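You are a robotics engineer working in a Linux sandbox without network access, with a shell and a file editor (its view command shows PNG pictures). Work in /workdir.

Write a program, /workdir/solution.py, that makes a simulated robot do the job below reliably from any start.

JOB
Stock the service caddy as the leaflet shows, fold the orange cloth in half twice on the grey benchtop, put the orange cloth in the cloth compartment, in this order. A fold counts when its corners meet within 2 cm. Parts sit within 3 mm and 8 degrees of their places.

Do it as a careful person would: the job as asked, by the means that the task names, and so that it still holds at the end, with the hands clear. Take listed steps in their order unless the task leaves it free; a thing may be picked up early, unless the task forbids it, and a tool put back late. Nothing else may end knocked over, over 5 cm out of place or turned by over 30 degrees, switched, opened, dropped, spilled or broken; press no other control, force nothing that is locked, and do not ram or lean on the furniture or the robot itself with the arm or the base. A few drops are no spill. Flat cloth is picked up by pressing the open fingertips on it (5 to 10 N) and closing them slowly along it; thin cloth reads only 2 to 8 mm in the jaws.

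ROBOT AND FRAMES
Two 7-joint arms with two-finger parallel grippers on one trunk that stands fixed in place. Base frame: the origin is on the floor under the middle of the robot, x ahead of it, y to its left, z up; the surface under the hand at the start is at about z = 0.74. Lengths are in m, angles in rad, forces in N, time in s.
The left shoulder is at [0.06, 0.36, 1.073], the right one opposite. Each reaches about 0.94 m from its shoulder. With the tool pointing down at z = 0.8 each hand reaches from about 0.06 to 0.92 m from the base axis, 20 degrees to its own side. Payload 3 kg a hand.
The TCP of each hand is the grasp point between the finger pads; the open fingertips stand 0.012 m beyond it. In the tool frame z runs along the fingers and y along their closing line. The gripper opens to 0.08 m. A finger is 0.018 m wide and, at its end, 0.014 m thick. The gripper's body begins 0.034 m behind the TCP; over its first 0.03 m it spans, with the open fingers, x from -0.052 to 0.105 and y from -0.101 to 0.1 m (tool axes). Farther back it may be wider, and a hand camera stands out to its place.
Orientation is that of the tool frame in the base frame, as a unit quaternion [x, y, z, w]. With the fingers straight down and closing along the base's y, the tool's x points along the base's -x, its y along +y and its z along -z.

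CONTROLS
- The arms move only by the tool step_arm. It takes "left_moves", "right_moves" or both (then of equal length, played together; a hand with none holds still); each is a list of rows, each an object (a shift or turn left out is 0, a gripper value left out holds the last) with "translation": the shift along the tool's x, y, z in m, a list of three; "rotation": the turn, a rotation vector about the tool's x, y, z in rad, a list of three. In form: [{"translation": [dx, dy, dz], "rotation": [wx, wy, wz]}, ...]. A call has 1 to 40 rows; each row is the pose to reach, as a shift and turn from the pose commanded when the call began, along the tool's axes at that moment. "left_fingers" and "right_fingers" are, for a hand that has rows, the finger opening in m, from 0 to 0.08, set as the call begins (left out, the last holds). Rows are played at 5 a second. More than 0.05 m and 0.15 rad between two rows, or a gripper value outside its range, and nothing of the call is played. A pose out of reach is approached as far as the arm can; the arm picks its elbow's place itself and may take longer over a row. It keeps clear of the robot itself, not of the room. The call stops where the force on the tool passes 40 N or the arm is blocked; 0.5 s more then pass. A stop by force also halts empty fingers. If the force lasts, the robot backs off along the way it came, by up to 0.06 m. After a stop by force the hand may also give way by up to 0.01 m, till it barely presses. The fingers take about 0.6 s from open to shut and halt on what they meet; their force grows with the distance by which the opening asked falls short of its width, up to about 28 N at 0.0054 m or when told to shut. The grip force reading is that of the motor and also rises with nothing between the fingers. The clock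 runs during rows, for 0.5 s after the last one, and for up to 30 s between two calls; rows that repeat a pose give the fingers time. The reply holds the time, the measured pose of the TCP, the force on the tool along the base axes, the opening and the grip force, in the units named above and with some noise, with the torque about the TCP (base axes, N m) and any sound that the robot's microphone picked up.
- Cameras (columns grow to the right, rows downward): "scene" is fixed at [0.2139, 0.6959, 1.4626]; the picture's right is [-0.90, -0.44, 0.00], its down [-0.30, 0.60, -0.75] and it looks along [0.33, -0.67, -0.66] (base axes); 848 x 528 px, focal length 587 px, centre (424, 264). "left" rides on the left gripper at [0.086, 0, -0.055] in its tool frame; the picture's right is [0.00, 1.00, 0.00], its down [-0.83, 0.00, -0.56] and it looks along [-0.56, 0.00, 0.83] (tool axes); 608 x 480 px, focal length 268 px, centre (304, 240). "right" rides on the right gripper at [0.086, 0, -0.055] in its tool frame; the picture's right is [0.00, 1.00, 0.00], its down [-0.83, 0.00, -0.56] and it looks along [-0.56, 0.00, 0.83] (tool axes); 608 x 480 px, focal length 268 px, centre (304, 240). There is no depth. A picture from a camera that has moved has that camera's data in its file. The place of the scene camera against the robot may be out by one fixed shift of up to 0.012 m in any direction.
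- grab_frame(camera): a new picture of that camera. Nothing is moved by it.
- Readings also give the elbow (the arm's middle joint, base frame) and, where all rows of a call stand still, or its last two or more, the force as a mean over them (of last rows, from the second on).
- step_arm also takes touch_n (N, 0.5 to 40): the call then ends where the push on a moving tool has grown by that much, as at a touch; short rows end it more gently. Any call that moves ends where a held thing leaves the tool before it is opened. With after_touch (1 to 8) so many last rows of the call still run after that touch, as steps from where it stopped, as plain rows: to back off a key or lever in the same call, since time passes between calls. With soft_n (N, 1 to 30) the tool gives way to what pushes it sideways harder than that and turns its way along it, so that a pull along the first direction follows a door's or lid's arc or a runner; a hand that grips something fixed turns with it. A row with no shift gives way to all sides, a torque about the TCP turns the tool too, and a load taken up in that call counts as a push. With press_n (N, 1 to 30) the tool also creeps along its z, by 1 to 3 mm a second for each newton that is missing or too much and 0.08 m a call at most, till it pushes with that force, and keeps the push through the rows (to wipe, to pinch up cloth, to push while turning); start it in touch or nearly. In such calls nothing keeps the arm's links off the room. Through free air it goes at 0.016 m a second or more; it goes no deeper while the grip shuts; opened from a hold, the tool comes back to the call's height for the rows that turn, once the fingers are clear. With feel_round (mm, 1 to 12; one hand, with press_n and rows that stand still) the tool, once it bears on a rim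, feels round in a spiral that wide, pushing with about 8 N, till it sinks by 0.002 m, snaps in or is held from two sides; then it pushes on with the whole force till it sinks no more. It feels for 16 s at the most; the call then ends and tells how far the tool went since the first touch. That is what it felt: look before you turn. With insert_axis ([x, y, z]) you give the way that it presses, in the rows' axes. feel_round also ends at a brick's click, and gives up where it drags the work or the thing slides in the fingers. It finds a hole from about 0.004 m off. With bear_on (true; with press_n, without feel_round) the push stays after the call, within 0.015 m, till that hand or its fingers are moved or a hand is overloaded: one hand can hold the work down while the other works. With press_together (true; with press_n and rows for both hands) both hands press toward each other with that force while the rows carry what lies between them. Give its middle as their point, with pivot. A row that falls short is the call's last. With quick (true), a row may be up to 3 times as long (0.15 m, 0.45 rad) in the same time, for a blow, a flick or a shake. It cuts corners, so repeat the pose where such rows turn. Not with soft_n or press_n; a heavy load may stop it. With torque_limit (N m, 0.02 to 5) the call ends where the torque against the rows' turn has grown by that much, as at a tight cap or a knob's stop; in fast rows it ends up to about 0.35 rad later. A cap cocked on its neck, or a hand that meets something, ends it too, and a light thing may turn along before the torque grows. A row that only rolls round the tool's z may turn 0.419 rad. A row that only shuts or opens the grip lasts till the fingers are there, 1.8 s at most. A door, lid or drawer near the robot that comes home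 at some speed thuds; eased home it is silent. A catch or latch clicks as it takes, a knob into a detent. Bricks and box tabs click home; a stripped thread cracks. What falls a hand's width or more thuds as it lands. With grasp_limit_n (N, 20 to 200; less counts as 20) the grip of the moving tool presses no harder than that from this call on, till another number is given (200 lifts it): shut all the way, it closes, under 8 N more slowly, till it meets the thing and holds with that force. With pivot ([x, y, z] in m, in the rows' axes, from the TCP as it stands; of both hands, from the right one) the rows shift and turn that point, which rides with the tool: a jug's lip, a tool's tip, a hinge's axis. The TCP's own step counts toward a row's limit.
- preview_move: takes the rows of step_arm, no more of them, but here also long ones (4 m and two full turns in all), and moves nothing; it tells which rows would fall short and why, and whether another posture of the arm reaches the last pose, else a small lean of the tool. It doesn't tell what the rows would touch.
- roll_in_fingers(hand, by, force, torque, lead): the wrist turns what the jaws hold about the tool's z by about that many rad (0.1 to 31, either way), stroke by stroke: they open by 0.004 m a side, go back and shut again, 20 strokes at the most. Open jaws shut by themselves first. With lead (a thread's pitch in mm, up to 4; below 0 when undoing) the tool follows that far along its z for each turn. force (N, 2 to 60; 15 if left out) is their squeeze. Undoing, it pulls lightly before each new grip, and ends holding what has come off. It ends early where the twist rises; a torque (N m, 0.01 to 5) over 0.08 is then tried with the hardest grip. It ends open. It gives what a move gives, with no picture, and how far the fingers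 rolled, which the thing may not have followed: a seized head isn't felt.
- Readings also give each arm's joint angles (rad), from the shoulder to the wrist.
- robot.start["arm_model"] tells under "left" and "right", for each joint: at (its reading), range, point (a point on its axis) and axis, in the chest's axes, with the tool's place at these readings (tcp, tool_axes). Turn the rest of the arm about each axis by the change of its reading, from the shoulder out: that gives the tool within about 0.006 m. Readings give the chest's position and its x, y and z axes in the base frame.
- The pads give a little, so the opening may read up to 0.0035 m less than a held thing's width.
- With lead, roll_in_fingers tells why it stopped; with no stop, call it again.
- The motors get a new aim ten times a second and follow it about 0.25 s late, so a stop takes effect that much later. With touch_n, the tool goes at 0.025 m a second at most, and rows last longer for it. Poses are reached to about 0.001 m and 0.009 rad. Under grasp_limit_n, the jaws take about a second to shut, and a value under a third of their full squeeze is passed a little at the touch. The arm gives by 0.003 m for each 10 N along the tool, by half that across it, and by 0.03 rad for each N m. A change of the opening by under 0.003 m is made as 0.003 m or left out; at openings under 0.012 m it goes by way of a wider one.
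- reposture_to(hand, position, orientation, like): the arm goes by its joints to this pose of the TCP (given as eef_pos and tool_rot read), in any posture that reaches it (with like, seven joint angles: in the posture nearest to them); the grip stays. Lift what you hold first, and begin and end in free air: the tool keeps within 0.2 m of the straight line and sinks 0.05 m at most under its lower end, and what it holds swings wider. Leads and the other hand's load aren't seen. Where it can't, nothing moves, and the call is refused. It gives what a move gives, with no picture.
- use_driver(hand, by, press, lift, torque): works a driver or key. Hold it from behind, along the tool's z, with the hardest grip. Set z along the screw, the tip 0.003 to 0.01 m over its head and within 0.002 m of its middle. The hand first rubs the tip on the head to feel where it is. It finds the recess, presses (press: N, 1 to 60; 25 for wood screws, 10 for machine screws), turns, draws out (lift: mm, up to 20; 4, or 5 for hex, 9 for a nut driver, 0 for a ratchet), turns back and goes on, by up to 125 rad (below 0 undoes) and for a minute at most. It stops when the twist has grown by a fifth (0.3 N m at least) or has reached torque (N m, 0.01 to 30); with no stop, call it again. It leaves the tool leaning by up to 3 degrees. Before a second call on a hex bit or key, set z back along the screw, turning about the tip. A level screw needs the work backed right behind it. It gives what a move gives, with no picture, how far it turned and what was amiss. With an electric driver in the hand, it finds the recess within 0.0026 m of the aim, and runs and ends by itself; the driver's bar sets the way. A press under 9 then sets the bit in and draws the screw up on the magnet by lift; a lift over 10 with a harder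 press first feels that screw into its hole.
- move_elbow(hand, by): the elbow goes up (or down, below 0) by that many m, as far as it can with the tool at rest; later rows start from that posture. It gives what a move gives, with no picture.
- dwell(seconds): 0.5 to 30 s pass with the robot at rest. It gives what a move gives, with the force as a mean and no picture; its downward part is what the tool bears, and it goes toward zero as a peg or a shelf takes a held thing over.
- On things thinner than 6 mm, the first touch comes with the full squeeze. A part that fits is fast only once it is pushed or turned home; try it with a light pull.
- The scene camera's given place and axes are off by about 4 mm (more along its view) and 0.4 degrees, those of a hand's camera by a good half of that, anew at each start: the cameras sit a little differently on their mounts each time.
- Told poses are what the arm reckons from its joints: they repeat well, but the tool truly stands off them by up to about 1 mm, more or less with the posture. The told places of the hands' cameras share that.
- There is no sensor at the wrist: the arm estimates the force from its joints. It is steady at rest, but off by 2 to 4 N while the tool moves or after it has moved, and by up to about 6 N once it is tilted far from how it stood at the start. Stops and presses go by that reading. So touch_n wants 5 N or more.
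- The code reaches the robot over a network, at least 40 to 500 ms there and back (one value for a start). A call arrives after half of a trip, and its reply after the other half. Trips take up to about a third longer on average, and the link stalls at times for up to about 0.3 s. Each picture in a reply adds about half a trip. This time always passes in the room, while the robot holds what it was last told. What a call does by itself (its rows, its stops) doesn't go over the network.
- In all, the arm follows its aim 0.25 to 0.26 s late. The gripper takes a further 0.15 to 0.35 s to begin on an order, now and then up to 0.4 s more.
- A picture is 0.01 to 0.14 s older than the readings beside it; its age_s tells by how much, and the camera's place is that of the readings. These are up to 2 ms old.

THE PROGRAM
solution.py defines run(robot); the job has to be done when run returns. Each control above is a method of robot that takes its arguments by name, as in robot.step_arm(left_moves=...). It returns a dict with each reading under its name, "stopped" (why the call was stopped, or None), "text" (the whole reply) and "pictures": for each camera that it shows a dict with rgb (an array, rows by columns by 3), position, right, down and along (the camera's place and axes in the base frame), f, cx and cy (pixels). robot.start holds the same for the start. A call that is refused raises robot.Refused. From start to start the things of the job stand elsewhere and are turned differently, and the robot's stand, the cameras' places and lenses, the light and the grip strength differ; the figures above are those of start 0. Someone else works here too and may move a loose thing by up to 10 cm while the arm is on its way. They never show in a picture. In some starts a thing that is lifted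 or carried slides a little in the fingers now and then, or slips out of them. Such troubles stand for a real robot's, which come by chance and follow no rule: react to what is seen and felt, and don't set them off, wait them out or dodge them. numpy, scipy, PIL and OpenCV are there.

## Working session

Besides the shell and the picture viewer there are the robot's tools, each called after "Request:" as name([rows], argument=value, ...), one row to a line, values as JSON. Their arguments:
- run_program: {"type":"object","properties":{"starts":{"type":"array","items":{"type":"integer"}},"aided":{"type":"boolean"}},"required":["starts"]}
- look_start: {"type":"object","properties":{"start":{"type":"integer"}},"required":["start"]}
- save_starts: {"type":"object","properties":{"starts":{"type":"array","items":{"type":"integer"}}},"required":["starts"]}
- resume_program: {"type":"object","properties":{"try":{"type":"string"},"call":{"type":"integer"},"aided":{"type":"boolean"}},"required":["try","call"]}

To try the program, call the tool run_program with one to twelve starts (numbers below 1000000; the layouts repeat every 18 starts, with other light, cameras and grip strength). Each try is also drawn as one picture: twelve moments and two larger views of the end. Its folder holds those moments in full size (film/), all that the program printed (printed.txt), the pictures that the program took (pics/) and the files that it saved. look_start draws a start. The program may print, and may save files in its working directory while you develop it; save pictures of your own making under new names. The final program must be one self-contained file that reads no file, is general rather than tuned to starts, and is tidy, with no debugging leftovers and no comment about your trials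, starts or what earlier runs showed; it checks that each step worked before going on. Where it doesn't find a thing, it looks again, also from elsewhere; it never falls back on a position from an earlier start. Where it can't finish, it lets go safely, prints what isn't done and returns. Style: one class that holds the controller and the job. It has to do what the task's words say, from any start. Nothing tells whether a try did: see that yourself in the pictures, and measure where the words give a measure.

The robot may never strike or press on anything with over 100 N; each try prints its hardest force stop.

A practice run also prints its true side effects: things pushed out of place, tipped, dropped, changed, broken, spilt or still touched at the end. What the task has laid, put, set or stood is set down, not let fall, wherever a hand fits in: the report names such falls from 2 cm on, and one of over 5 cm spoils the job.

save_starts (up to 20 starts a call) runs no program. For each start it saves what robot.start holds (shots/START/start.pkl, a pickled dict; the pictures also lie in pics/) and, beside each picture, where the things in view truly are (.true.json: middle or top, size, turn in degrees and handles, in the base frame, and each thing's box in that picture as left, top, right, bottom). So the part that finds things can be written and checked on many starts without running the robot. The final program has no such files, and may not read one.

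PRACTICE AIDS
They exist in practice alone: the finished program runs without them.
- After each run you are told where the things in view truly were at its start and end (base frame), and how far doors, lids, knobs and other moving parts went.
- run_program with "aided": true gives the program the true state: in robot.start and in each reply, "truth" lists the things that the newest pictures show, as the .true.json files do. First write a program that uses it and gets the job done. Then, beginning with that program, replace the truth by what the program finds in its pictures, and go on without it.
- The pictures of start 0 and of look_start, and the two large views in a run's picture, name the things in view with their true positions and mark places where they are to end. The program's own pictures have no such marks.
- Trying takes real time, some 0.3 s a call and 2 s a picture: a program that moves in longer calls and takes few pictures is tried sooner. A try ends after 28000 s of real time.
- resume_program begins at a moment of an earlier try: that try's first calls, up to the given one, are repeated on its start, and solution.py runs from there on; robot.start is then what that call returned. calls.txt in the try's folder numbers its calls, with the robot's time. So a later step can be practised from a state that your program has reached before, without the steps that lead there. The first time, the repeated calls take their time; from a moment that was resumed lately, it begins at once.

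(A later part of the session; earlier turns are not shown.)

```bash
cd /workdir; cat src/f_cloth.py
```

```text
    # ------------------------------------------------------------ handling the cloth

    def free_top(self):
        """The corners (near right, far left) of the benchtop between its edges, the leaflet and the caddy."""
        foot = carry(self.leaflet, lattice([0], [-LEAFLET_WIDTH / 2, LEAFLET_WIDTH / 2], [0]))[:, 0].mean()
        right = carry(self.caddy, rectangle(CADDY_SIZE))[:, 1].max()
        near, left, _ = carry(self.bench, [-BENCH_SIZE[0] / 2, BENCH_SIZE[1] / 2, 0])
        return np.array([near, right]), np.array([min(foot, near + 0.42), left])

    def over(self, spot, height=0.0):
        """The TCP's place when the fingertips are this high over a spot of the bench."""
        return np.r_[spot[:2], self.table + FINGERTIP + height]

    def aloof(self, poses):
        """Poses above these, from which the hands come to them and to which they withdraw."""
        aside = 0.08 * (len(poses) - 1)
        return kept_apart({hand: pose_at(self.over(pose[:2] + [0, SIDE[hand] * aside], 0.16), pose[3])
                           for hand, pose in poses.items()})

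    def passable(self, stops):
        """Whether the hands can go through these poses without coming near the room or each other."""
        for a, b in zip(stops, stops[1:]):
            count = max(steps_between(a[hand], b[hand], 0.03, 0.25) for hand in a)
            tracks = {hand: np.linspace(a[hand], b[hand], count + 1)[1:] for hand in a}
            if any(self.clearance(hand, track, PINCH, "cloth", True) < 0.005 for hand, track in tracks.items()):
                return False
            if len(a) > 1 and any(arms_gap(dict(zip(tracks, poses))) < 0.02 for poses in zip(*tracks.values())):
                return False
        return True

    def follow(self, stops, step=0.04, **options):
        """Take the hands through a list of poses by hand. True if they arrive."""
        return (self.move({hand: [stop[hand] for stop in stops] for hand in stops[0]}, step, **options)
                and all(self.near(hand, pose, 0.008) for hand, pose in stops[-1].items()))

    def outline(self, views, height=0.002):
        """The outline of the orange patch that the views show at a height over the bench; None if there is none."""
        parts = [carry(self.places[thing.name], thing.points) for thing in PARTS if thing.name in self.stocked]
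        views = [without(view, parts) for view in views]
        low, high = self.free_top()
        axes = [np.arange(a, b, 0.001) for a, b in zip(low - [0.02, 0.24], high + [0.1, 0.06])]
        spots = lattice(*axes, [self.table + height])
        shown = np.fmin.reduce([sample(likeness(view, "orange"), pixels(view, spots)) for view in views])
        self.views = views
        return traced(shown.reshape(len(axes[0]), -1) > 0.5, spots[0, :2], 0.001)

    def unwind(self, hand):
        """Bring an arm whose shoulder has wound up back to the posture it began in."""
        first = np.array(self.robot.start[hand + "_joint angles"])
        for _ in range(2):
            joints = np.array(self.reading[hand + "_joint angles"])
            if (np.abs(joints - first)[:3] < (1.1, 0.6, 1.1)).all():
                return
            try:
                self.reading = self.robot.reposture_to(hand=hand, position=self.reading[hand + "_eef_pos"],
                                                       orientation=self.reading[hand + "_tool_rot"], like=first.tolist())
            except self.robot.Refused:
                self.reading = self.robot.move_elbow(hand=hand, by=0.2)
            self.log("unwound", hand, joints, self.reading[hand + "_joint angles"], self.pose(hand), self.reading["stopped"])

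    def overview(self):
        """Pictures of the free benchtop from both hands."""
        low, high = self.free_top()
        goals = {hand: viewing(np.r_[(low + high) / 2 + [0, SIDE[hand] * 0.16], self.table], 0.36, 0, -0.25) for hand in HANDS}
        risen = {hand: shifted(self.pose(hand), UP * max(0, self.table + 0.17 - self.pose(hand)[2])) for hand in HANDS}
        self.follow([risen, goals], grips={hand: PINCH for hand in HANDS})
        for hand in HANDS:
            if self.pose(hand)[2] > self.table + 0.2:
                self.unwind(hand)
        return [self.look(hand) for hand in HANDS]

    def see_cloth(self):
        return self.outline(self.overview())

    def pinch_options(self, hand, spot, yaw):
        """The ways to pinch at a spot that the room allows, the best first: upright and with this yaw."""
        reach, found = spot - SHOULDER[hand][:2], []
        for turn, pitch in itertools.product(np.arange(-8, 8) * math.pi / 8, (0, 0.2, 0.4, 0.55, -0.2, -0.35)):
            pose = tool_pose(hand, tool_place(pose_at(self.over(spot), yaw + turn, pitch)))
            twist = SIDE[hand] * (pose[3] - 0.6 * heading(reach)) + 0.4
            tips = carry(tool_place(pose), np.vstack(fingers(PINCH, np.zeros((1, 3)))))
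            if (abs(twist) < 1.9 and self.edge_distance(tips).min() > 0
                    and self.clearance(hand, [pose, shifted(pose, UP * 0.03)], PINCH, "cloth") > 0.008):
                cost = abs(wrap(turn, 0, math.pi)) + 2 * abs(pitch) + 0.3 * abs(twist) + 3 * np.linalg.norm(reach)
                found.append(Bag(hand=hand, pose=pose, cost=cost, balls=hand_balls(hand, pose)))
        return sorted(found, key=lambda option: option.cost)

    def pinch_poses(self, holds):
        """The best poses, by hand, to pinch the cloth at one or two spots; None if there are none."""
        choices = []
        for hands in itertools.permutations(HANDS, len(holds)):
            if sum(SIDE[hand] * spot[1] for hand, (spot, _) in zip(hands, holds)) > -0.04 or len(holds) == 1:
                choices += itertools.product(*[self.pinch_options(hand, *hold) for hand, hold in zip(hands, holds)])
        choices = (choice for choice in sorted(choices, key=lambda options: sum(option.cost for option in options))
                   if len(choice) == 1 or gap_between(choice[0].balls, choice[1].balls) > ELBOW_ROOM)
        for choice in itertools.islice(choices, 8):
            poses = {option.hand: option.pose for option in choice}
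            if self.passable([{hand: self.pose(hand) for hand in poses}, self.aloof(poses), lifted(poses, 0.03)]):
                return poses
        return None

    def pinch(self, poses):
        """Pinch the cloth up with these hands. If one of them misses it, all let go."""
        for hand in set(HANDS) - set(poses):
            self.park(hand)
        taken = self.follow([self.aloof(poses), lifted(poses, 0.03)], grips={hand: PINCH for hand in poses})
        for hand, pose in poses.items():
            taken = taken and (self.gather(hand, pose, PINCH) or self.gather(hand, pose, PINCH + 0.014))
        if not taken:
            self.release(list(poses))
        return taken

    def touch_cloth(self, hand, pose, opening):
        """Set the open fingertips on the cloth with a light push."""
        if abs(self.opening(hand) - opening) > 0.005:
            self.move({hand: [shifted(pose, UP * 0.03)]}, 0.015)
            self.grip({hand: opening}, 4)
        self.move({hand: [shifted(pose, UP * 0.003)]}, 0.005, touch_n=10)
        self.grip({hand: opening}, 3, press_n=CLOTH_PRESS)

    def holds_cloth(self, hand):
        return 0.001 < self.opening(hand) < 0.015

    def gather(self, hand, pose, opening):
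        """Press the open fingertips on the cloth and close them along it. True if they hold it."""
        self.touch_cloth(hand, pose, opening)
        self.grip({hand: 0}, 2, press_n=CLOTH_PRESS)
        if self.reading["stopped"]:
            self.grip({hand: 0})
        return self.holds_cloth(hand)

    def release(self, hands, opening=PINCH):
        """Open the fingers, high enough for their tips to clear the bench, and withdraw them."""
        poses = {hand: self.pose(hand) for hand in hands}
        sunk = {hand: self.table + 0.002 - carry(tool_place(pose), np.vstack(fingers(opening, PAD)))[:, 2].min()
                for hand, pose in poses.items()}
        self.move({hand: [shifted(pose, UP * max(0, sunk[hand]))] * 4 for hand, pose in poses.items()},
                  grips={hand: opening for hand in hands})
        self.follow([lifted(poses, 0.025), lifted(poses, 0.05), self.aloof(poses)])

    def lead(self, stops, step=0.025):
        """Take the held cloth through these poses. If that fails, it is put down over the bench."""
        hands = list(stops[0])
        if self.follow(stops, step) and all(self.opening(hand) > 0.0005 for hand in hands):
            return True
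        low, high = self.free_top()
        poses = {hand: self.pose(hand) for hand in hands}
        middle = np.mean([pose[:2] for hand, pose in poses.items() if self.opening(hand) > 0.0005] or [low], axis=0)
        shift = np.clip(middle, low + 0.13, high - 0.13) - middle
        spots = {hand: np.clip(pose[:2] + shift, low + 0.03, high - 0.09) for hand, pose in poses.items()}
        self.follow([kept_apart({hand: pose_at(self.over(spots[hand], max(0.04, share * (pose[2] - self.table))), pose[3])
                                 for hand, pose in poses.items()}) for share in (1, 0.5, 0)], 0.025)
        self.release(hands)
        return False

    def hang(self, hands, bulk, spot, length, yaw=None, slack=0.03):
        """Peel the held cloth off the bench from over its bulk, till it hangs free over the spot."""
        start = {hand: self.pose(hand) for hand in hands}
        middle = np.mean([pose[:2] for pose in start.values()], axis=0)
        turn = wrap(math.pi / 2 - heading(start["left"] - start["right"])) if len(hands) > 1 else 0.0
        bulk = np.clip(bulk, *[corner + inset for corner, inset in zip(self.free_top(), (0.1, -0.1))])
        course = np.array([np.r_[middle, 0.02, 0], np.r_[(middle + bulk) / 2, 0.3 * length, 0.2],
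                           np.r_[(middle + 3 * bulk) / 4, 0.6 * length, 0.5],
                           np.r_[(bulk + spot) / 2, 0.9 * length, 0.8], np.r_[spot, length, 1]])
        stops = [lifted(start, 0.02)]
        for x, y, height, share in subdivided(course, 3):
            poses = {}
            for hand, pose in start.items():
                goal = SIDE[hand] * np.clip(SIDE[hand] * (pose[3] + turn), -2.0, 0.9) if yaw is None else yaw
                offset = carry(place((x, y, 0), share * turn), np.r_[(pose[:2] - middle) * (1 - slack * share), 0])
                poses[hand] = pose_at(self.over(offset, height), pose[3] + share * (goal - pose[3]),
                                      *pose[4:] * max(0, 1 - 3 * share))
            stops.append(kept_apart(poses))
        return self.lead(stops + stops[-1:] * 6)

    def trail(self, hands, way, course):
        """Take the hands, as they stand to each other, this way through a course of (distance, height)."""
        start = {hand: self.pose(hand) for hand in hands}
        return self.lead([kept_apart({hand: pose_at(self.over(pose[:2] + distance * np.array(way), height), pose[3])
                                      for hand, pose in start.items()}) for distance, height in course], 0.02)

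    def take_cloth(self, plans):
        """Pinch the cloth as the first of these plans that the room allows has it. Returns that plan, or None."""
        for plan in plans:
            poses = self.pinch_poses(plan.holds)
            if poses is not None:
                plan.hands = list(poses)
                self.log("PLAN", plan)
                return plan if self.pinch(poses) else None
        return None

    def tip_plans(self, ring, way=(0, 0), inset=0.023):
        """Single spots to pinch: first the tips that are sharp, stick out and lie this way."""
        def merit(tip):
            out = ring[tip[0]] - ring.mean(0)
            return 3 * np.linalg.norm(out) + 5 * out @ way - 0.5 * max(0.0, tip[1] - 1.6) + 0.1 * self.chance.normal()

        indices = [index for index, _ in sorted(tips_of(ring), key=merit, reverse=True)] + list(range(0, len(ring), 30))
        return [Bag(kind="tip", holds=[tip_hold(ring, index, inset)]) for index in indices]

    def shift_cloth(self):
        """Lift the cloth off whatever it may hide, and heap it up on the freest spot of the bench."""
        ring = self.see_cloth()
        plan = None if ring is None else self.take_cloth(self.tip_plans(ring))
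        if plan is None:
            return False
        (hand,), bulk, (low, high) = plan.hands, ring.mean(0), self.free_top()
        spots = block(np.r_[low + 0.13, self.table + 0.02], np.r_[high - [0.1, 0.13], self.table + 0.02], 0.01)
        spot = spots[np.argmax(np.minimum(self.room(spots), np.linalg.norm(spots[:, :2] - bulk, axis=1) - 0.09))]
        if self.hang([hand], bulk, bulk, 0.395, -SIDE[hand] * 0.6):
            if self.trail([hand], spot[:2] - self.pose(hand)[:2], ((0, 0.45), (1, 0.45), (1, 0.25), (1, 0.05))):
                self.release([hand])
        self.mishap, self.refuted = True, []
        return True

    # ------------------------------------------------------------ opening the cloth

    def opening_plans(self, ring, done):
        """The ways to open the cloth further after the steps done, the best first.

        Hung from a tip, the cloth trails a corner; hung from that, the opposite one. Hung from
        this diagonal it becomes a triangle, whose leg is a hem; hung from a hem it opens.
        """
        last, plans = done[-1], []
        if last == "mishap":
            return self.tip_plans(ring, self.chance.normal(size=2))
        if last in ("second fold", "stowing"):
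            return self.tip_plans(ring, (1, -1), 0.045)
        hem, openness = far_hem(ring, ring), signed_area(ring) / CLOTH_SIDE**2
        steps = [step for step in done if step != "smoothing"]
        stale = all(step == "hem" for step in steps[-(7 if hem.neat else 4):])
        least = 0.42 if last in ("leg", "hem", "smoothing", "first fold") else 0.6
        if 0.18 < hem.width < 0.31 and hem.along[1] < -0.75 and openness > least and not stale:
            single = openness > 0.55 and last != "first fold"
            if hem.whole:
                spots = hem_spots(hem, HEM_INSET if single else 0.034)
                spots[0] = spots[0] + hem.along * max(0, 0.014 - self.edge_distance(np.r_[spots[0], 0]))
                holds = [(spot, heading(hem.along)) for spot in spots]
            else:
                holds = [tip_hold(ring, corner.index, 0.023 if single else 0.035) for corner in (hem.left, hem.right)]
            plans.append(Bag(kind="hem", holds=holds, hem=hem, whole=hem.whole and single, neat=hem.neat and single))
        gaps = cdist(ring, ring)
        ends = np.unravel_index(gaps.argmax(), gaps.shape)
        way = unit(ring[ends[1]] - ring[ends[0]])
        heights = np.abs(cross(ring - ring[ends[0]], way))
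        if last == "diagonal" and heights.max() > 0.11:
            apex = heights.argmax()
            plans += [Bag(kind="leg", holds=[tip_hold(ring, apex, 0.042), tip_hold(ring, end)])
                      for end in sorted(ends, key=lambda end: -gaps[apex, end]) if gaps[apex, end] < 0.305]
        elif gaps.max() > 0.355 and abs(way[1]) > 0.57:
            plans.append(Bag(kind="diagonal", holds=[tip_hold(ring, end) for end in ends]))
        return plans + self.tip_plans(ring, (0, SIDE.get(last, 0)))

    def smooth_corners(self, plan):
        """Stroke both corners of a hem outward, in case they are turned up."""
        poses, hem = self.pinch_poses(plan.holds), plan.hem
        if poses is not None:
            tips = {"left": hem.left.tip, "right": hem.right.tip}
            inward = {hand: unit(SIDE[hand] * hem.along - square_to(hem.along)) for hand in HANDS}
            stops = [{hand: np.r_[self.over(tips[hand] + distance * inward[hand], height), poses[hand][3:]] for hand in HANDS}
                     for distance, height in ((0.04, 0.04), (0.04, 0.008), (0.03, 0.006), (0, 0.006), (0, 0.04))]
            if self.passable([self.aloof(poses)] + stops) and self.follow([self.aloof(poses), stops[0]], grips={hand: 0 for hand in HANDS}):
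                self.follow(stops[1:], 0.012)
                self.follow([self.aloof(poses)])

    def draw_out(self, hand, bulk):
        """Hang the cloth from one tip on this hand's side and lay it across the bench: its lowest corner trails."""
        low, high = self.free_top()
        spot = np.array([max(0.42, low[0] + 0.15), high[1] - 0.04 if hand == "left" else low[1] + 0.05])
        return self.hang([hand], bulk, spot, 0.395, -SIDE[hand] * 0.6) and self.trail([hand], (0, -SIDE[hand]), DRAW_OUT)

    def lay_triangle(self, bulk):
        """Hang the cloth from both ends of its diagonal and lay it down toward the robot."""
        low, high = self.free_top()
        end = max(low[0] + 0.05, 0.32)
        spot = np.array([min(high[0] - 0.04, end + 0.25), (low[1] + high[1]) / 2])
        course = np.array([(0.35, 0.19), (0.65, 0.12), (0.9, 0.04), (1, 0.006)]) * (spot[0] - end, 1)
        return self.hang(HANDS, bulk, spot, 0.225) and self.trail(HANDS, (-1, 0), course)

    def lay_square(self, bulk):
        """Hang the cloth from two spots of a hem and lay it down toward the robot."""
        low, high = self.free_top()
        spot = np.array([min(high[0] - 0.04, low[0] + 0.37), np.clip(0, low[1] + 0.25, high[1] - 0.2)])
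        if not (self.hang(HANDS, bulk, spot, 0.3) and self.trail(HANDS, (-1, 0), np.add(HALF_LAY, (0, 0.005)))):
            return False
        rest = np.clip(self.pose("left")[0] - max(low[0] + 0.025, 0.28), 0, 0.11)
        return self.trail(HANDS, (-1, 0), ((0.55 * rest, 0.08), (0.9 * rest, 0.03), (rest, 0.006)))

    def open_cloth(self, ring, done):
        """Work the cloth open by one step, and fold it if it hangs square. Returns the name of that step."""
        plans, bulk = self.opening_plans(ring, done), ring.mean(0)
        if plans[0].kind == "hem" and plans[0].whole and done[-1] != "smoothing":
            self.smooth_corners(plans[0])
            return "smoothing"
        plan = self.take_cloth(plans)
        if plan is None:
            return "mishap"
        if plan.kind == "hem" and plan.neat:
            return self.fold_once(bulk)
        if plan.kind == "tip":
            step, laid = plan.hands[0], self.draw_out(plan.hands[0], bulk)
        else:
            step, laid = plan.kind, self.lay_triangle(bulk) if plan.kind == "diagonal" else self.lay_square(bulk)
        if laid:
            self.release(plan.hands)
        return step if laid else "mishap"

    # ------------------------------------------------------------ folding and stowing the cloth

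    def fold_once(self, bulk):
        """Lay half of the held cloth down by the bench's left edge, and carry the held hem back onto the other.

        If that hem does not come to lie neatly, the cloth is laid out instead. Returns the name of the step.
        """
        low, high = self.free_top()
        spot = np.array([min(high[0] - 0.04, max(0.58, low[0] + 0.27)), high[1] + JUT - CLOTH_SIDE / 2])
        for attempt in range(5):
            if not (self.hang(HANDS, bulk, spot, 0.28, slack=0.01 * (attempt == 0)) and self.trail(HANDS, (-1, 0), HALF_LAY)):
                return "mishap"
            rings = [self.outline([self.look(hand)]) for hand in HANDS]
            hem = None if any(ring is None for ring in rings) else far_hem(*rings)
            bulk = spot - [0.12, 0]
            self.log("trailing", hem)
            if hem is not None and hem.neat:
                jut = -self.edge_distance(np.r_[hem.left.tip - 0.056 * square_to(hem.along), 0])
                self.log("#j%.0f" % (1e3 * jut))
                if abs(jut - JUT) < 0.009:
                    return self.fold_back(hem)
                spot[1] += np.clip(0.7 * (JUT - jut), -0.015, 0.015)
            elif attempt >= 1 + (hem is not None and hem.whole):
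                break
        if not self.lay_square(bulk):
            return "mishap"
        self.release(HANDS)
        return "hem"

    def fold_back(self, hem):
        turn = wrap(heading(hem.along) + math.pi / 2)
        stops = [kept_apart({hand: pose_at(self.over(spot, height), self.pose(hand)[3] + turn)
                             for hand, spot in zip(HANDS, hem_spots(hem, distance + TUNE.flap))}) for distance, height in FOLD_BACK]
        if not self.lead(stops, 0.02):
            return "mishap"
        self.release(HANDS)
        return "first fold"

    def fold_again(self, corners):
        """Clamp the oblong's left end beside the bench and turn it over onto the right end. True if it was let go there."""
        hand, (far_left, near_left, near_right, far_right) = "left", corners
        end, target = far_left + TUNE.share * (near_left - far_left), far_right + TUNE.share * (near_right - far_right)
        way, yaw, last_yaw = unit(target - end), heading(far_left - near_left), heading(far_right - near_right)
        leaf = -self.edge_distance(np.r_[end, 0]) - CLAMP_GAP
        self.log("#leaf %.0f" % (1e3 * leaf))
        if not 0.007 < leaf < 0.034:
            return False
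        span = math.dist(end, target) - 2 * leaf

        def stop(distance, height, roll):
            tips = np.r_[target - (leaf + distance) * way, self.table + height]
            return {hand: backed(pose_at(tips, last_yaw + (yaw - last_yaw) * distance / span, 0, roll), FINGERTIP)}

        self.park("right")
        above, beside = stop(span + 0.1, 0.22, -0.8), stop(span + 0.04, 0.002, -math.pi / 2)
        approach = [above, stop(span + 0.06, 0.032, -math.pi / 2), beside]
        clamped = (self.follow(approach, grips={hand: 0.06})
                   and self.follow([stop(span, 0.002, -math.pi / 2)] * 2, 0.01, touch_n=12))
        if clamped:
            self.grip({hand: 0})
        if not (clamped and self.holds_cloth(hand)):
            self.grip({hand: 0.06})
            self.follow(approach[::-1])
            return False
        arc = [(span * (1 + math.cos(turn)) / 2, 0.45 * span * math.sin(turn), turn - math.pi / 2)
               for turn in np.linspace(0, 1.3, 8)[1:]]
        if not self.lead([stop(*point) for point in arc + list(TURN_OVER)], 0.02):
            return False
        self.grip({hand: 0.05}, 4)
        pose = self.pose(hand)
        self.move({hand: [backed(pose, 0.03), shifted(backed(pose, 0.05), UP * 0.08)]}, 0.02)
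        return True

    def stow(self, corners):
        """Take the square by its fold and trail it into the compartment. True if it was let go there."""
        hand, (far, near), way = "right", corners[:2], square_to(unit(corners[1] - corners[0]))
        inner, yaw = far + 0.45 * (near - far) + 0.03 * way, heading(far - near)
        pose = pose_at(self.over(inner - PINCH / 2 * way), yaw)
        self.park("left")
        if not self.follow([self.aloof({hand: pose}), lifted({hand: pose}, 0.03)], grips={hand: PINCH}):
            return False
        # Only the outer finger travels, so that it sweeps up all layers and the inner one shears none.
        self.touch_cloth(hand, pose, PINCH)
        for width in (0.033, 0.026, 0.019, 0):
            pose = pose_at(np.r_[inner - max(width, 0.008) / 2 * way, self.pose(hand)[2]], yaw)
            self.move({hand: [pose] * 2}, grips={hand: width}, press_n=CLOTH_PRESS)
        if self.reading["stopped"]:
            self.grip({hand: 0})
        if not self.holds_cloth(hand):
            self.release([hand])
            return False
        poses = [pose_at(self.over(pose[:2] + distance * way, height), yaw) for distance, height in PEEL]
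        poses += [pose_at(self.over(carry(self.caddy, np.r_[np.add(COMPARTMENT_MIDDLE, (0.007, distance)), 0]), height),
                          heading(self.caddy[:2, 0]), 0, roll) for distance, height, roll in STOW]
        if not self.lead([{hand: at_ease(hand, pose)} for pose in poses], 0.02):
            return False
        self.release([hand], 0.03)
        return True

    def stowed(self):
        """Whether a look from above shows the cloth as a square inside its compartment."""
        middle = carry(self.caddy, np.r_[COMPARTMENT_MIDDLE, 0])
        view = self.view_from("right", [at_ease("right", viewing(middle, distance, 0, -0.45)) for distance in (0.26, 0.3, 0.35)])
        ring = None if view is None else self.outline([view], 0.01)
        if ring is None or oblong_of(ring, CLOTH_SIDE / 2, CLOTH_SIDE / 2, 0.025) is None:
            return False
        local = carry(np.linalg.inv(self.caddy), np.c_[ring, np.full(len(ring), self.table)])
        return np.abs(local[:, :2] - COMPARTMENT_MIDDLE).max() < COMPARTMENT_SIZE / 2 + 0.002

    def pack_cloth(self):
        """Fold the cloth twice and stow it. Where a step has not come out right, the folding begins anew."""
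        bench, share = refine(self.overview(), self.bench, bench_outline, (0.003, 0.003, 0, 0, 0, 0.005), (4, 2, 1.5), True)
        self.log("#bench %.2f" % share, self.bench[:2, 3], bench[:2, 3], heading(bench[:2, 0]))
        if share > 0.5:
            self.bench = bench
        done = ["stocking"]
        for _ in range(70):
            ring = self.see_cloth()
            if ring is None:
                continue
            oblong, square = [oblong_of(ring, CLOTH_SIDE / 2, long, TUNE.tol) for long in (CLOTH_SIDE, CLOTH_SIDE / 2)]
            if done[-1] == "first fold" and oblong is not None:
                done.append("second fold" if self.fold_again(oblong) else "hem")
            elif done[-1] == "second fold" and square is not None:
                done.append("stowing")
                if self.stow(square) and self.stowed():
                    return
            else:
                done.append(self.open_cloth(ring, done))
        raise RuntimeError("the cloth could not be folded and stowed")
```

```bash
cd /workdir; cat src/c_see.py; cat src/z_run.py
```

```text
# ---------------------------------------------------------------- pictures

def project(camera, focal, points):
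    local = (points - camera[:3, 3]) @ camera[:3, :3]
    return local[..., :2] / np.maximum(local[..., 2:], 0.01) * focal[0] + focal[1:]


def pixels(view, points):
    return project(view.camera, view.focal, np.asarray(points))


def ground(view, spots, z):
    """Where the lines of sight through these pixels meet the level z."""
    flat = (np.asarray(spots, float) - view.focal[1:]) / view.focal[0]
    rays = np.concatenate([flat, np.ones_like(flat[..., :1])], -1) @ view.camera[:3, :3].T
    return view.camera[:3, 3] + rays * (z - view.camera[2, 3]) / np.minimum(rays[..., 2:], -1e-3)


def sample(image, spots):
    """Image values at the given pixels; NaN outside the picture."""
    flat = np.ascontiguousarray(spots, np.float32).reshape(-1, 2)
    grid = np.resize(flat, (len(flat) // 1024 + 1, 1024, 2))
    values = cv2.remap(image, grid, None, cv2.INTER_LINEAR, borderValue=(np.nan,) * 4)
    return values.reshape(-1, *image.shape[2:])[:len(flat)].reshape(spots.shape[:-1] + image.shape[2:])


def mean_seen(values, least=0.4):
    """The mean over the last axis without NaN; NaN where too few values are left."""
    seen = np.isfinite(values)
    mean = np.where(seen, values, 0).sum(-1) / np.maximum(seen.sum(-1), 1)
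    return np.where(seen.sum(-1) > least * values.shape[-1], mean, np.nan)


def cover(view, points, margin=2):
    """A mask of the pixels that the convex hull of the points takes up."""
    mask = np.zeros(view.rgb.shape[:2], np.uint8)
    hull = cv2.convexHull(np.clip(pixels(view, points), -5000, 5000).round().astype(np.int32))
    cv2.fillConvexPoly(mask, hull, 1)
    cv2.polylines(mask, [hull], True, 1, 2 * margin + 1)
    return mask > 0


def without(view, bodies):
    """The view with the pixels blanked that these convex bodies hide."""
    rgb = view.rgb.copy()
    for points in bodies:
        rgb[cover(view, points)] = np.nan
    return Bag(**{**vars(view), "rgb": rgb, "maps": {}})


def ramp(values, low, high):
    return np.clip((values - low) / (high - low), 0, 1)


def likeness(view, colour):
    """For each pixel, from 0 to 1, how well it has the named colour."""
    if colour not in view.maps:
        hue, saturation, value = cv2.split(cv2.cvtColor(np.nan_to_num(view.rgb), cv2.COLOR_RGB2HSV))
        if colour == "black":
            width = 2 * round(0.022 * view.focal[0] / max(0.1, view.camera[2, 3] - BENCH_HEIGHT - 0.03)) + 1
            around = cv2.morphologyEx(value, cv2.MORPH_CLOSE, np.ones((width, width))).clip(0.05, 1)
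            darkest = cv2.erode(np.nan_to_num(view.rgb.max(2), nan=1), np.ones((width // 2, width // 2))) + 0.02
            fit = ramp(value / around, 0.78, 0.48) * ramp(value / darkest, 2.6, 1.6) * ramp(saturation * value, 0.14, 0.08)
        elif colour == "white":
            red, _, blue = cv2.split(np.nan_to_num(view.rgb) + 0.05)
            fit = ramp(red / blue, 1.025, 1.055) * ramp(saturation, 0.3, 0.15) * ramp(value, 0.4, 0.6)
        else:
            middle, tolerance, least = COLOURS[colour]
            fit = ramp(np.abs(wrap(hue, middle, 360) - middle), 1.25 * tolerance, 0.75 * tolerance)
            fit *= ramp(saturation, 0.75 * least, 1.25 * least) * ramp(value, 0.08, 0.16)
        view.maps[colour] = np.where(np.isnan(view.rgb[..., 0]), np.nan, fit).astype(np.float32)
    return view.maps[colour]


def silhouette(view, matrix, shape, pitch):
    """Points on the outline of a convex solid in a view, and the outline's direction there."""
    spots = pixels(view, carry(matrix, shape.points)).astype(np.float32)
    ring = shape.points[cv2.convexHull(spots, returnPoints=False)[:, 0]]
    return along_ring(ring, pitch, 0.0012)


def depth_inside(view, matrix, shape, points):
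    """How many pixels inside a solid's outline the points of the same thing appear."""
    hull = cv2.convexHull(pixels(view, carry(matrix, shape.points)).astype(np.float32))
    return np.array([cv2.pointPolygonTest(hull, tuple(p), True) for p in pixels(view, carry(matrix, points)).tolist()])


def sees_top(thing, view, matrix):
    return carry(np.linalg.inv(matrix), view.camera[:3, 3])[2] > thing.body.top


def part_outline(thing, view, matrix):
    points, directions = silhouette(view, matrix, thing.body, 0.002)
    if len(thing.solids) > 1:
        clear = depth_inside(view, matrix, thing.solids[1], points) < -1.5
        cap_points, cap_directions = silhouette(view, matrix, thing.solids[1], 0.002)
        shown = sees_top(thing, view, matrix) | (depth_inside(view, matrix, thing.body, cap_points) < -1.5)
        points = np.vstack([points[clear], cap_points[shown]])
        directions = np.vstack([directions[clear], cap_directions[shown]])
    return points, directions


def telling(thing, matrix):
    """The solid by whose colour a part is known: a fallen bottle may hide its cap."""
    return thing.body if lies(matrix) else thing.key


def part_probes(thing, view, matrix):
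    """Points that show the part's main colour, points around it that do not, and its cap."""
    key, top = telling(thing, matrix), thing.solids[-1]
    points, directions = silhouette(view, matrix, key, 0.004)
    middle = key.points.mean(0)
    sight = carry(np.linalg.inv(matrix), view.camera[:3, 3]) - middle
    outward = unit(np.cross(directions, sight))
    outward *= np.sign(((points - middle) * outward).sum(1, keepdims=True))
    inside = np.vstack([points - 0.002 * outward, (points[::2] + middle) / 2])
    cap = UP[None] * (top.bottom + 3 * top.top) / 4
    if top is not key and sees_top(thing, view, matrix):
        inside = inside[depth_inside(view, matrix, top, inside) < -0.5]
    elif top is key or depth_inside(view, matrix, key, cap)[0] > -1:
        cap = cap[:0]
    return inside, points + 0.003 * outward, cap


def part_scores(thing, view, matrix, shifts):
    """How well a view shows the part at the given place, moved by each of the shifts."""
    def seen(points, colour):
        return mean_seen(sample(likeness(view, colour), pixels(view, carry(matrix, points) + shifts[:, None])))

    inside, outside, cap = part_probes(thing, view, matrix)
    shown, around = [seen(points, telling(thing, matrix).colour) for points in (inside, outside)]
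    score = 0.5 * shown + 0.5 * np.minimum(1, shown / LABEL_FREE) - 1.2 * around
    if len(cap):
        score *= 0.8 + 0.2 * np.nan_to_num(seen(cap, thing.solids[-1].colour), nan=0.5)
    return score


def top_sign(thing, view, matrix):
    """How clearly a view shows the lid or label where this place has it: about 1 if so, 0 if not."""
    top, ring = thing.body.top, thing.body.ring
    if thing.round:
        normals, light, dark = unit(ring), top - LID - np.array([0.0015, 0.0025]), top - LID + np.array([0.0015, 0.0025])
    else:
        ring = lattice(np.array([-0.5, 0.5]), np.linspace(-0.3, 0.3, 7)) * thing.size
        normals, light, dark = np.sign(ring) * [1, 0], top * np.linspace(0.6, 0.82, 5), top * np.linspace(0.18, 0.4, 5)
    eye = carry(np.linalg.inv(matrix), view.camera[:3, 3]) - UP * top / 2
    ring = ring[normals @ unit(eye)[:2] > 0.3]
    spots = [pixels(view, carry(matrix, np.c_[np.repeat(ring, len(z), 0), np.tile(z, len(ring))])) for z in (light, dark)]
    if thing.round:
        plain = np.min([sample(likeness(view, thing.key.colour), s) for s in spots], axis=0) > 0.5
        contrast = np.log(np.divide(*[sample(view.rgb, s[plain]).max(1) + 0.02 for s in spots])) / 0.2
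    else:
        contrast = np.log(np.divide(*[sample(view.rgb, s).min(1) + 0.05 for s in spots]))
    return np.nanmedian(contrast) if np.isfinite(contrast).sum() > 3 else 0.0


def socket_outline(*_):
    rims = [along_ring(np.c_[s.ring + p.socket, np.full(len(s.ring), SOCKET_RIM)], 0.004)
            for p in PARTS for s in [solid("white", p.size[:2 - p.round] + 2 * SOCKET_WALL, 0, 0, 0)]]
    return np.vstack([r[0] for r in rims]), np.vstack([r[1] for r in rims])


def leaflet_outline(*_):
    (x0, z0), (x1, z1), y = LEAFLET_FOOT, LEAFLET_TOP, LEAFLET_WIDTH / 2
    return along_ring(np.array([[x0, y, z0], [x0, -y, z0], [x1, -y, z1], [x1, y, z1]]), 0.008)


def bench_outline(*_):
    """The free edges of the benchtop: the near one and the left one."""
    points, directions = along_ring(rectangle(BENCH_SIZE), 0.01)
    free = (directions[:, 0] < -0.5) | (directions[:, 1] < -0.5)
    return points[free], directions[free]


def fit_edges(views, arrange, outline, spread, reaches, bright_inside=False, start=0.0):
    """Fit an outline to the edges in the views.

    arrange(state, view) gives the camera's place and the thing's place for a state, which
    is expected within spread of 0. Blur may swell the whole outline a little. Returns the
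    state and the share of the outline in sight that lies on an edge, with short sides
    counting as much as long ones.
    """
    state, swell, share = np.zeros(len(spread)) + start, 0.0, 0.0
    for reach in reaches:
        found, in_sight, weights = [], [], []
        for view in views:
            camera, matrix = arrange(state, view)
            points, directions = outline(view, matrix)
            spots = project(camera, view.focal, carry(matrix, points))
            course = unit(project(camera, view.focal, carry(matrix, points + 1e-4 * directions)) - spots)
            normals = course[:, ::-1] * [-1, 1]
            offsets = np.arange(-reach - 0.75, reach + 0.8, 0.25)
            profile = np.sqrt(sample(view.rgb, spots[:, None] + normals[:, None] * offsets[:, None]))
            change = profile[:, :-6] - profile[:, 6:]
            strength = change.sum(2) / math.sqrt(3) if bright_inside else np.linalg.norm(change, axis=2)
            offsets = offsets[3:-3]
            clear = np.isfinite(strength).all(1)
            strength = np.nan_to_num(strength)
            peaks = (strength[:, 1:-1] >= strength[:, :-2]) & (strength[:, 1:-1] >= strength[:, 2:])
            merit = peaks * strength[:, 1:-1] * np.exp(-0.5 * (offsets[1:-1] / reach) ** 2)
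            good = clear & (merit.max(1) > 0.035)
            edges = spots + normals * offsets[1:-1][merit.argmax(1), None]
            found.append((view, points[good], edges[good], normals[good]))
            weight = clear.sum() / (8 + (np.maximum(normals @ normals[clear].T, 0) ** 8).sum(1))
            in_sight += list(weight[clear])
            weights += list(weight[good])
        if len(in_sight) < 12:
            return state, 0.0

        def misses(scaled):
            gaps = []
            for view, points, edges, normals in found:
                camera, matrix = arrange(scaled[1:] * spread, view)
                gaps.append(((project(camera, view.focal, carry(matrix, points)) - edges) * normals).sum(1))
            return np.concatenate(gaps) + 0.15 * scaled[0]

        def cost(scaled):
            gaps = misses(scaled)
            return np.r_[np.sign(gaps) * reach / 3 * np.sqrt(np.log1p((3 * gaps / reach) ** 2)), scaled]

        scaled = least_squares(cost, np.r_[swell, state / spread], max_nfev=12).x
        state, swell = scaled[1:] * spread, scaled[0]
        share = np.dot(np.abs(misses(scaled)) < 1.0, weights) / sum(in_sight)
    return state, share


def refine(views, matrix, outline, spread, reaches, bright_inside=False, axes=None):
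    """The place near the given one that fits best, and the share of its outline that is met.

    spread holds the expected shift and turn along and about the given axes (else the base's).
    """
    spread = np.asarray(spread, float)
    free = spread > 0
    pivot = place(matrix[:3, 3]) if axes is None else axes

    def moved(state):
        full = np.zeros(6)
        full[free] = state
        return pivot @ place(full[:3], full[3:]) @ np.linalg.inv(pivot) @ matrix

    state, share = fit_edges(views, lambda s, view: (view.camera, moved(s)), outline, spread[free], reaches,
                             bright_inside)
    return moved(state), share


def distinct(scored, count, apart):
    """The best few of (score, place) pairs that lie apart from each other."""
    best = []
    for _, matrix in sorted(scored, key=lambda pair: -pair[0]):
        if len(best) < count and all(np.linalg.norm(matrix[:3, 3] - other[:3, 3]) > apart for other in best):
            best.append(matrix)
    return best


def sweep(views, feature, inside, outside, origins, yaws, count=1):
    """Among level places, those where the feature is highest inside as against outside."""
    scored = []
    images = [feature(view).astype(np.float32) for view in views]
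    for yaw in yaws:
        turn = place((0, 0, 0), yaw)
        contrast = np.hstack([sample(image, pixels(view, carry(turn, inside) + origins[:, None]))
                              - sample(image, pixels(view, carry(turn, outside) + origins[:, None]))
                              for view, image in zip(views, images)])
        scores = np.nan_to_num(mean_seen(np.clip(contrast, -1, 1), 0.25), nan=-1)
        scored += [(scores[i], place(origins[i], yaw)) for i in np.argsort(-scores)[:20 * count]]
    return distinct(scored, count, 0.025)


# ---------------------------------------------------------------- the cloth's outline

def traced(mask, origin, pitch):
    """The outline of the largest patch in a map, counter-clockwise, with a point every 2 mm."""
    rings = cv2.findContours(mask.astype(np.uint8), cv2.RETR_EXTERNAL, cv2.CHAIN_APPROX_NONE)[0]
    ring = max(rings, key=cv2.contourArea, default=np.zeros((0, 1, 2)))[:, 0, ::-1] * pitch + origin
    if len(ring) < 40:
        return None
    ring = gaussian_filter1d(ring[::1 if signed_area(ring) > 0 else -1], 1.5, axis=0, mode="wrap")
    length = np.r_[0, np.cumsum(np.linalg.norm(ring - np.roll(ring, -1, 0), axis=1))]
    marks = np.arange(0, length[-1], 0.002)
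    return np.stack([np.interp(marks, length[:-1], values, period=length[-1]) for values in ring.T], 1)


def cross(a, b):
    return a[..., 0] * b[..., 1] - a[..., 1] * b[..., 0]


def square_to(way):
    """The direction a quarter turn to the left of this one."""
    return np.array([-way[1], way[0]])


def signed_area(ring):
    return cross(ring, np.roll(ring, -1, 0)).sum() / 2


def stretch_of(ring, first, last):
    return ring[np.arange(first, last + 1) % len(ring)]


def line_through(points):
    """The middle and direction of the line that fits the points, and their largest distance from it."""
    middle = points.mean(0)
    direction = np.linalg.svd(points - middle, full_matrices=False)[2][0]
    direction *= np.sign(direction @ (points[-1] - points[0]) + 1e-9)
    return middle, direction, np.abs(cross(points - middle, direction)).max()


def meeting(line, other):
    (p, d, _), (q, e, _) = line, other
    return p + d * cross(q - p, e) / cross(d, e)


def tip_hold(ring, index, inset=0.023):
    """Where to pinch a tip of the outline, and the heading across which the fingers close best."""
    inward = square_to(unit(ring[(index + 15) % len(ring)] - ring[index - 15]))
    return ring[index] + inset * inward, heading(inward)


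def tips_of(ring):
    """The outline's convex corners, each as its index and its inner angle."""
    ahead, behind = [unit(np.roll(ring, -k, 0) - ring) for k in (12, -12)]
    angles = np.arctan2(cross(ahead, behind), (ahead * behind).sum(1)) % (2 * math.pi)
    return [(i, angles[i]) for i in np.flatnonzero((angles < 2.9) & (angles == minimum_filter1d(angles, 21, mode="wrap")))]


def corner_of(ring, way):
    """The corner that is foremost this way. If it is square, its tip is where the edges would meet.

    side is the direction of the edge that follows it, lack how far the cloth stays from the tip.
    """
    index = np.argmax(ring @ way)
    after, before = [line_through(stretch_of(ring, index + a, index + b)) for a, b in ((14, 40), (-40, -14))]
    square = cross(before[1], after[1]) > math.cos(0.3) and max(before[2], after[2]) < 0.005
    tip = meeting(before, after) if square else ring[index]
    return Bag(index=index, square=square, tip=tip, side=after[1], lack=np.linalg.norm(ring - tip, axis=1).min())


def far_hem(left_ring, right_ring):
    """The far edge between its corners. It is whole if it is one hem, and neat if no corner is turned up."""
    left, right = corner_of(left_ring, (1, 0.7)), corner_of(right_ring, (1, -0.7))
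    width = math.dist(left.tip, right.tip)
    whole = left.square and right.square and abs(width - CLOTH_SIDE) < 0.014
    return Bag(left=left, right=right, width=width, along=unit(right.tip - left.tip), whole=whole,
               neat=whole and max(left.lack, right.lack) < TUNE.lack)


def hem_spots(hem, inset):
    """The spots for the left and the right hand, so far inside a hem."""
    inward = -inset * square_to(hem.along)
    return [hem.left.tip + inward + TUNE.side * hem.along, hem.right.tip + inward - TUNE.side * hem.along]


def oblong_of(ring, short, long, tolerance):
    """Where the sides of the outline meet, counter-clockwise from the far left; None unless it is such an oblong."""
    box = cv2.boxPoints(cv2.minAreaRect(ring.astype(np.float32)))
    box = box[::1 if signed_area(box) > 0 else -1]
    box = np.roll(box, -np.argmax(box.sum(1)), 0)
    ends = (ring @ unit(unit(box - np.roll(box, 1, 0)) + unit(box - np.roll(box, -1, 0))).T).argmax(0)
    tips, counts = ring[ends], (np.roll(ends, -1) - ends) % len(ring)
    sides = np.linalg.norm(tips - np.roll(tips, -1, 0), axis=1)
    misses = np.r_[sides - [short, long, short, long], np.linalg.norm(tips[:2] - tips[2:], axis=1) - math.hypot(short, long)]
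    if np.abs(misses).max() > tolerance or signed_area(ring) < 0.93 * signed_area(tips):
        return None
    lines = [line_through(stretch_of(ring, end + 10, end + count - 10)) for end, count in zip(ends, counts)]
    return np.array([meeting(a, b) for a, b in zip(lines[-1:] + lines, lines)])

    # ------------------------------------------------------------ the job

    def run(self):
        self.survey()
        self.scan()
        for thing in PARTS:
            self.stock(thing)


def run(robot):
    CaddyJob(robot).run()
```

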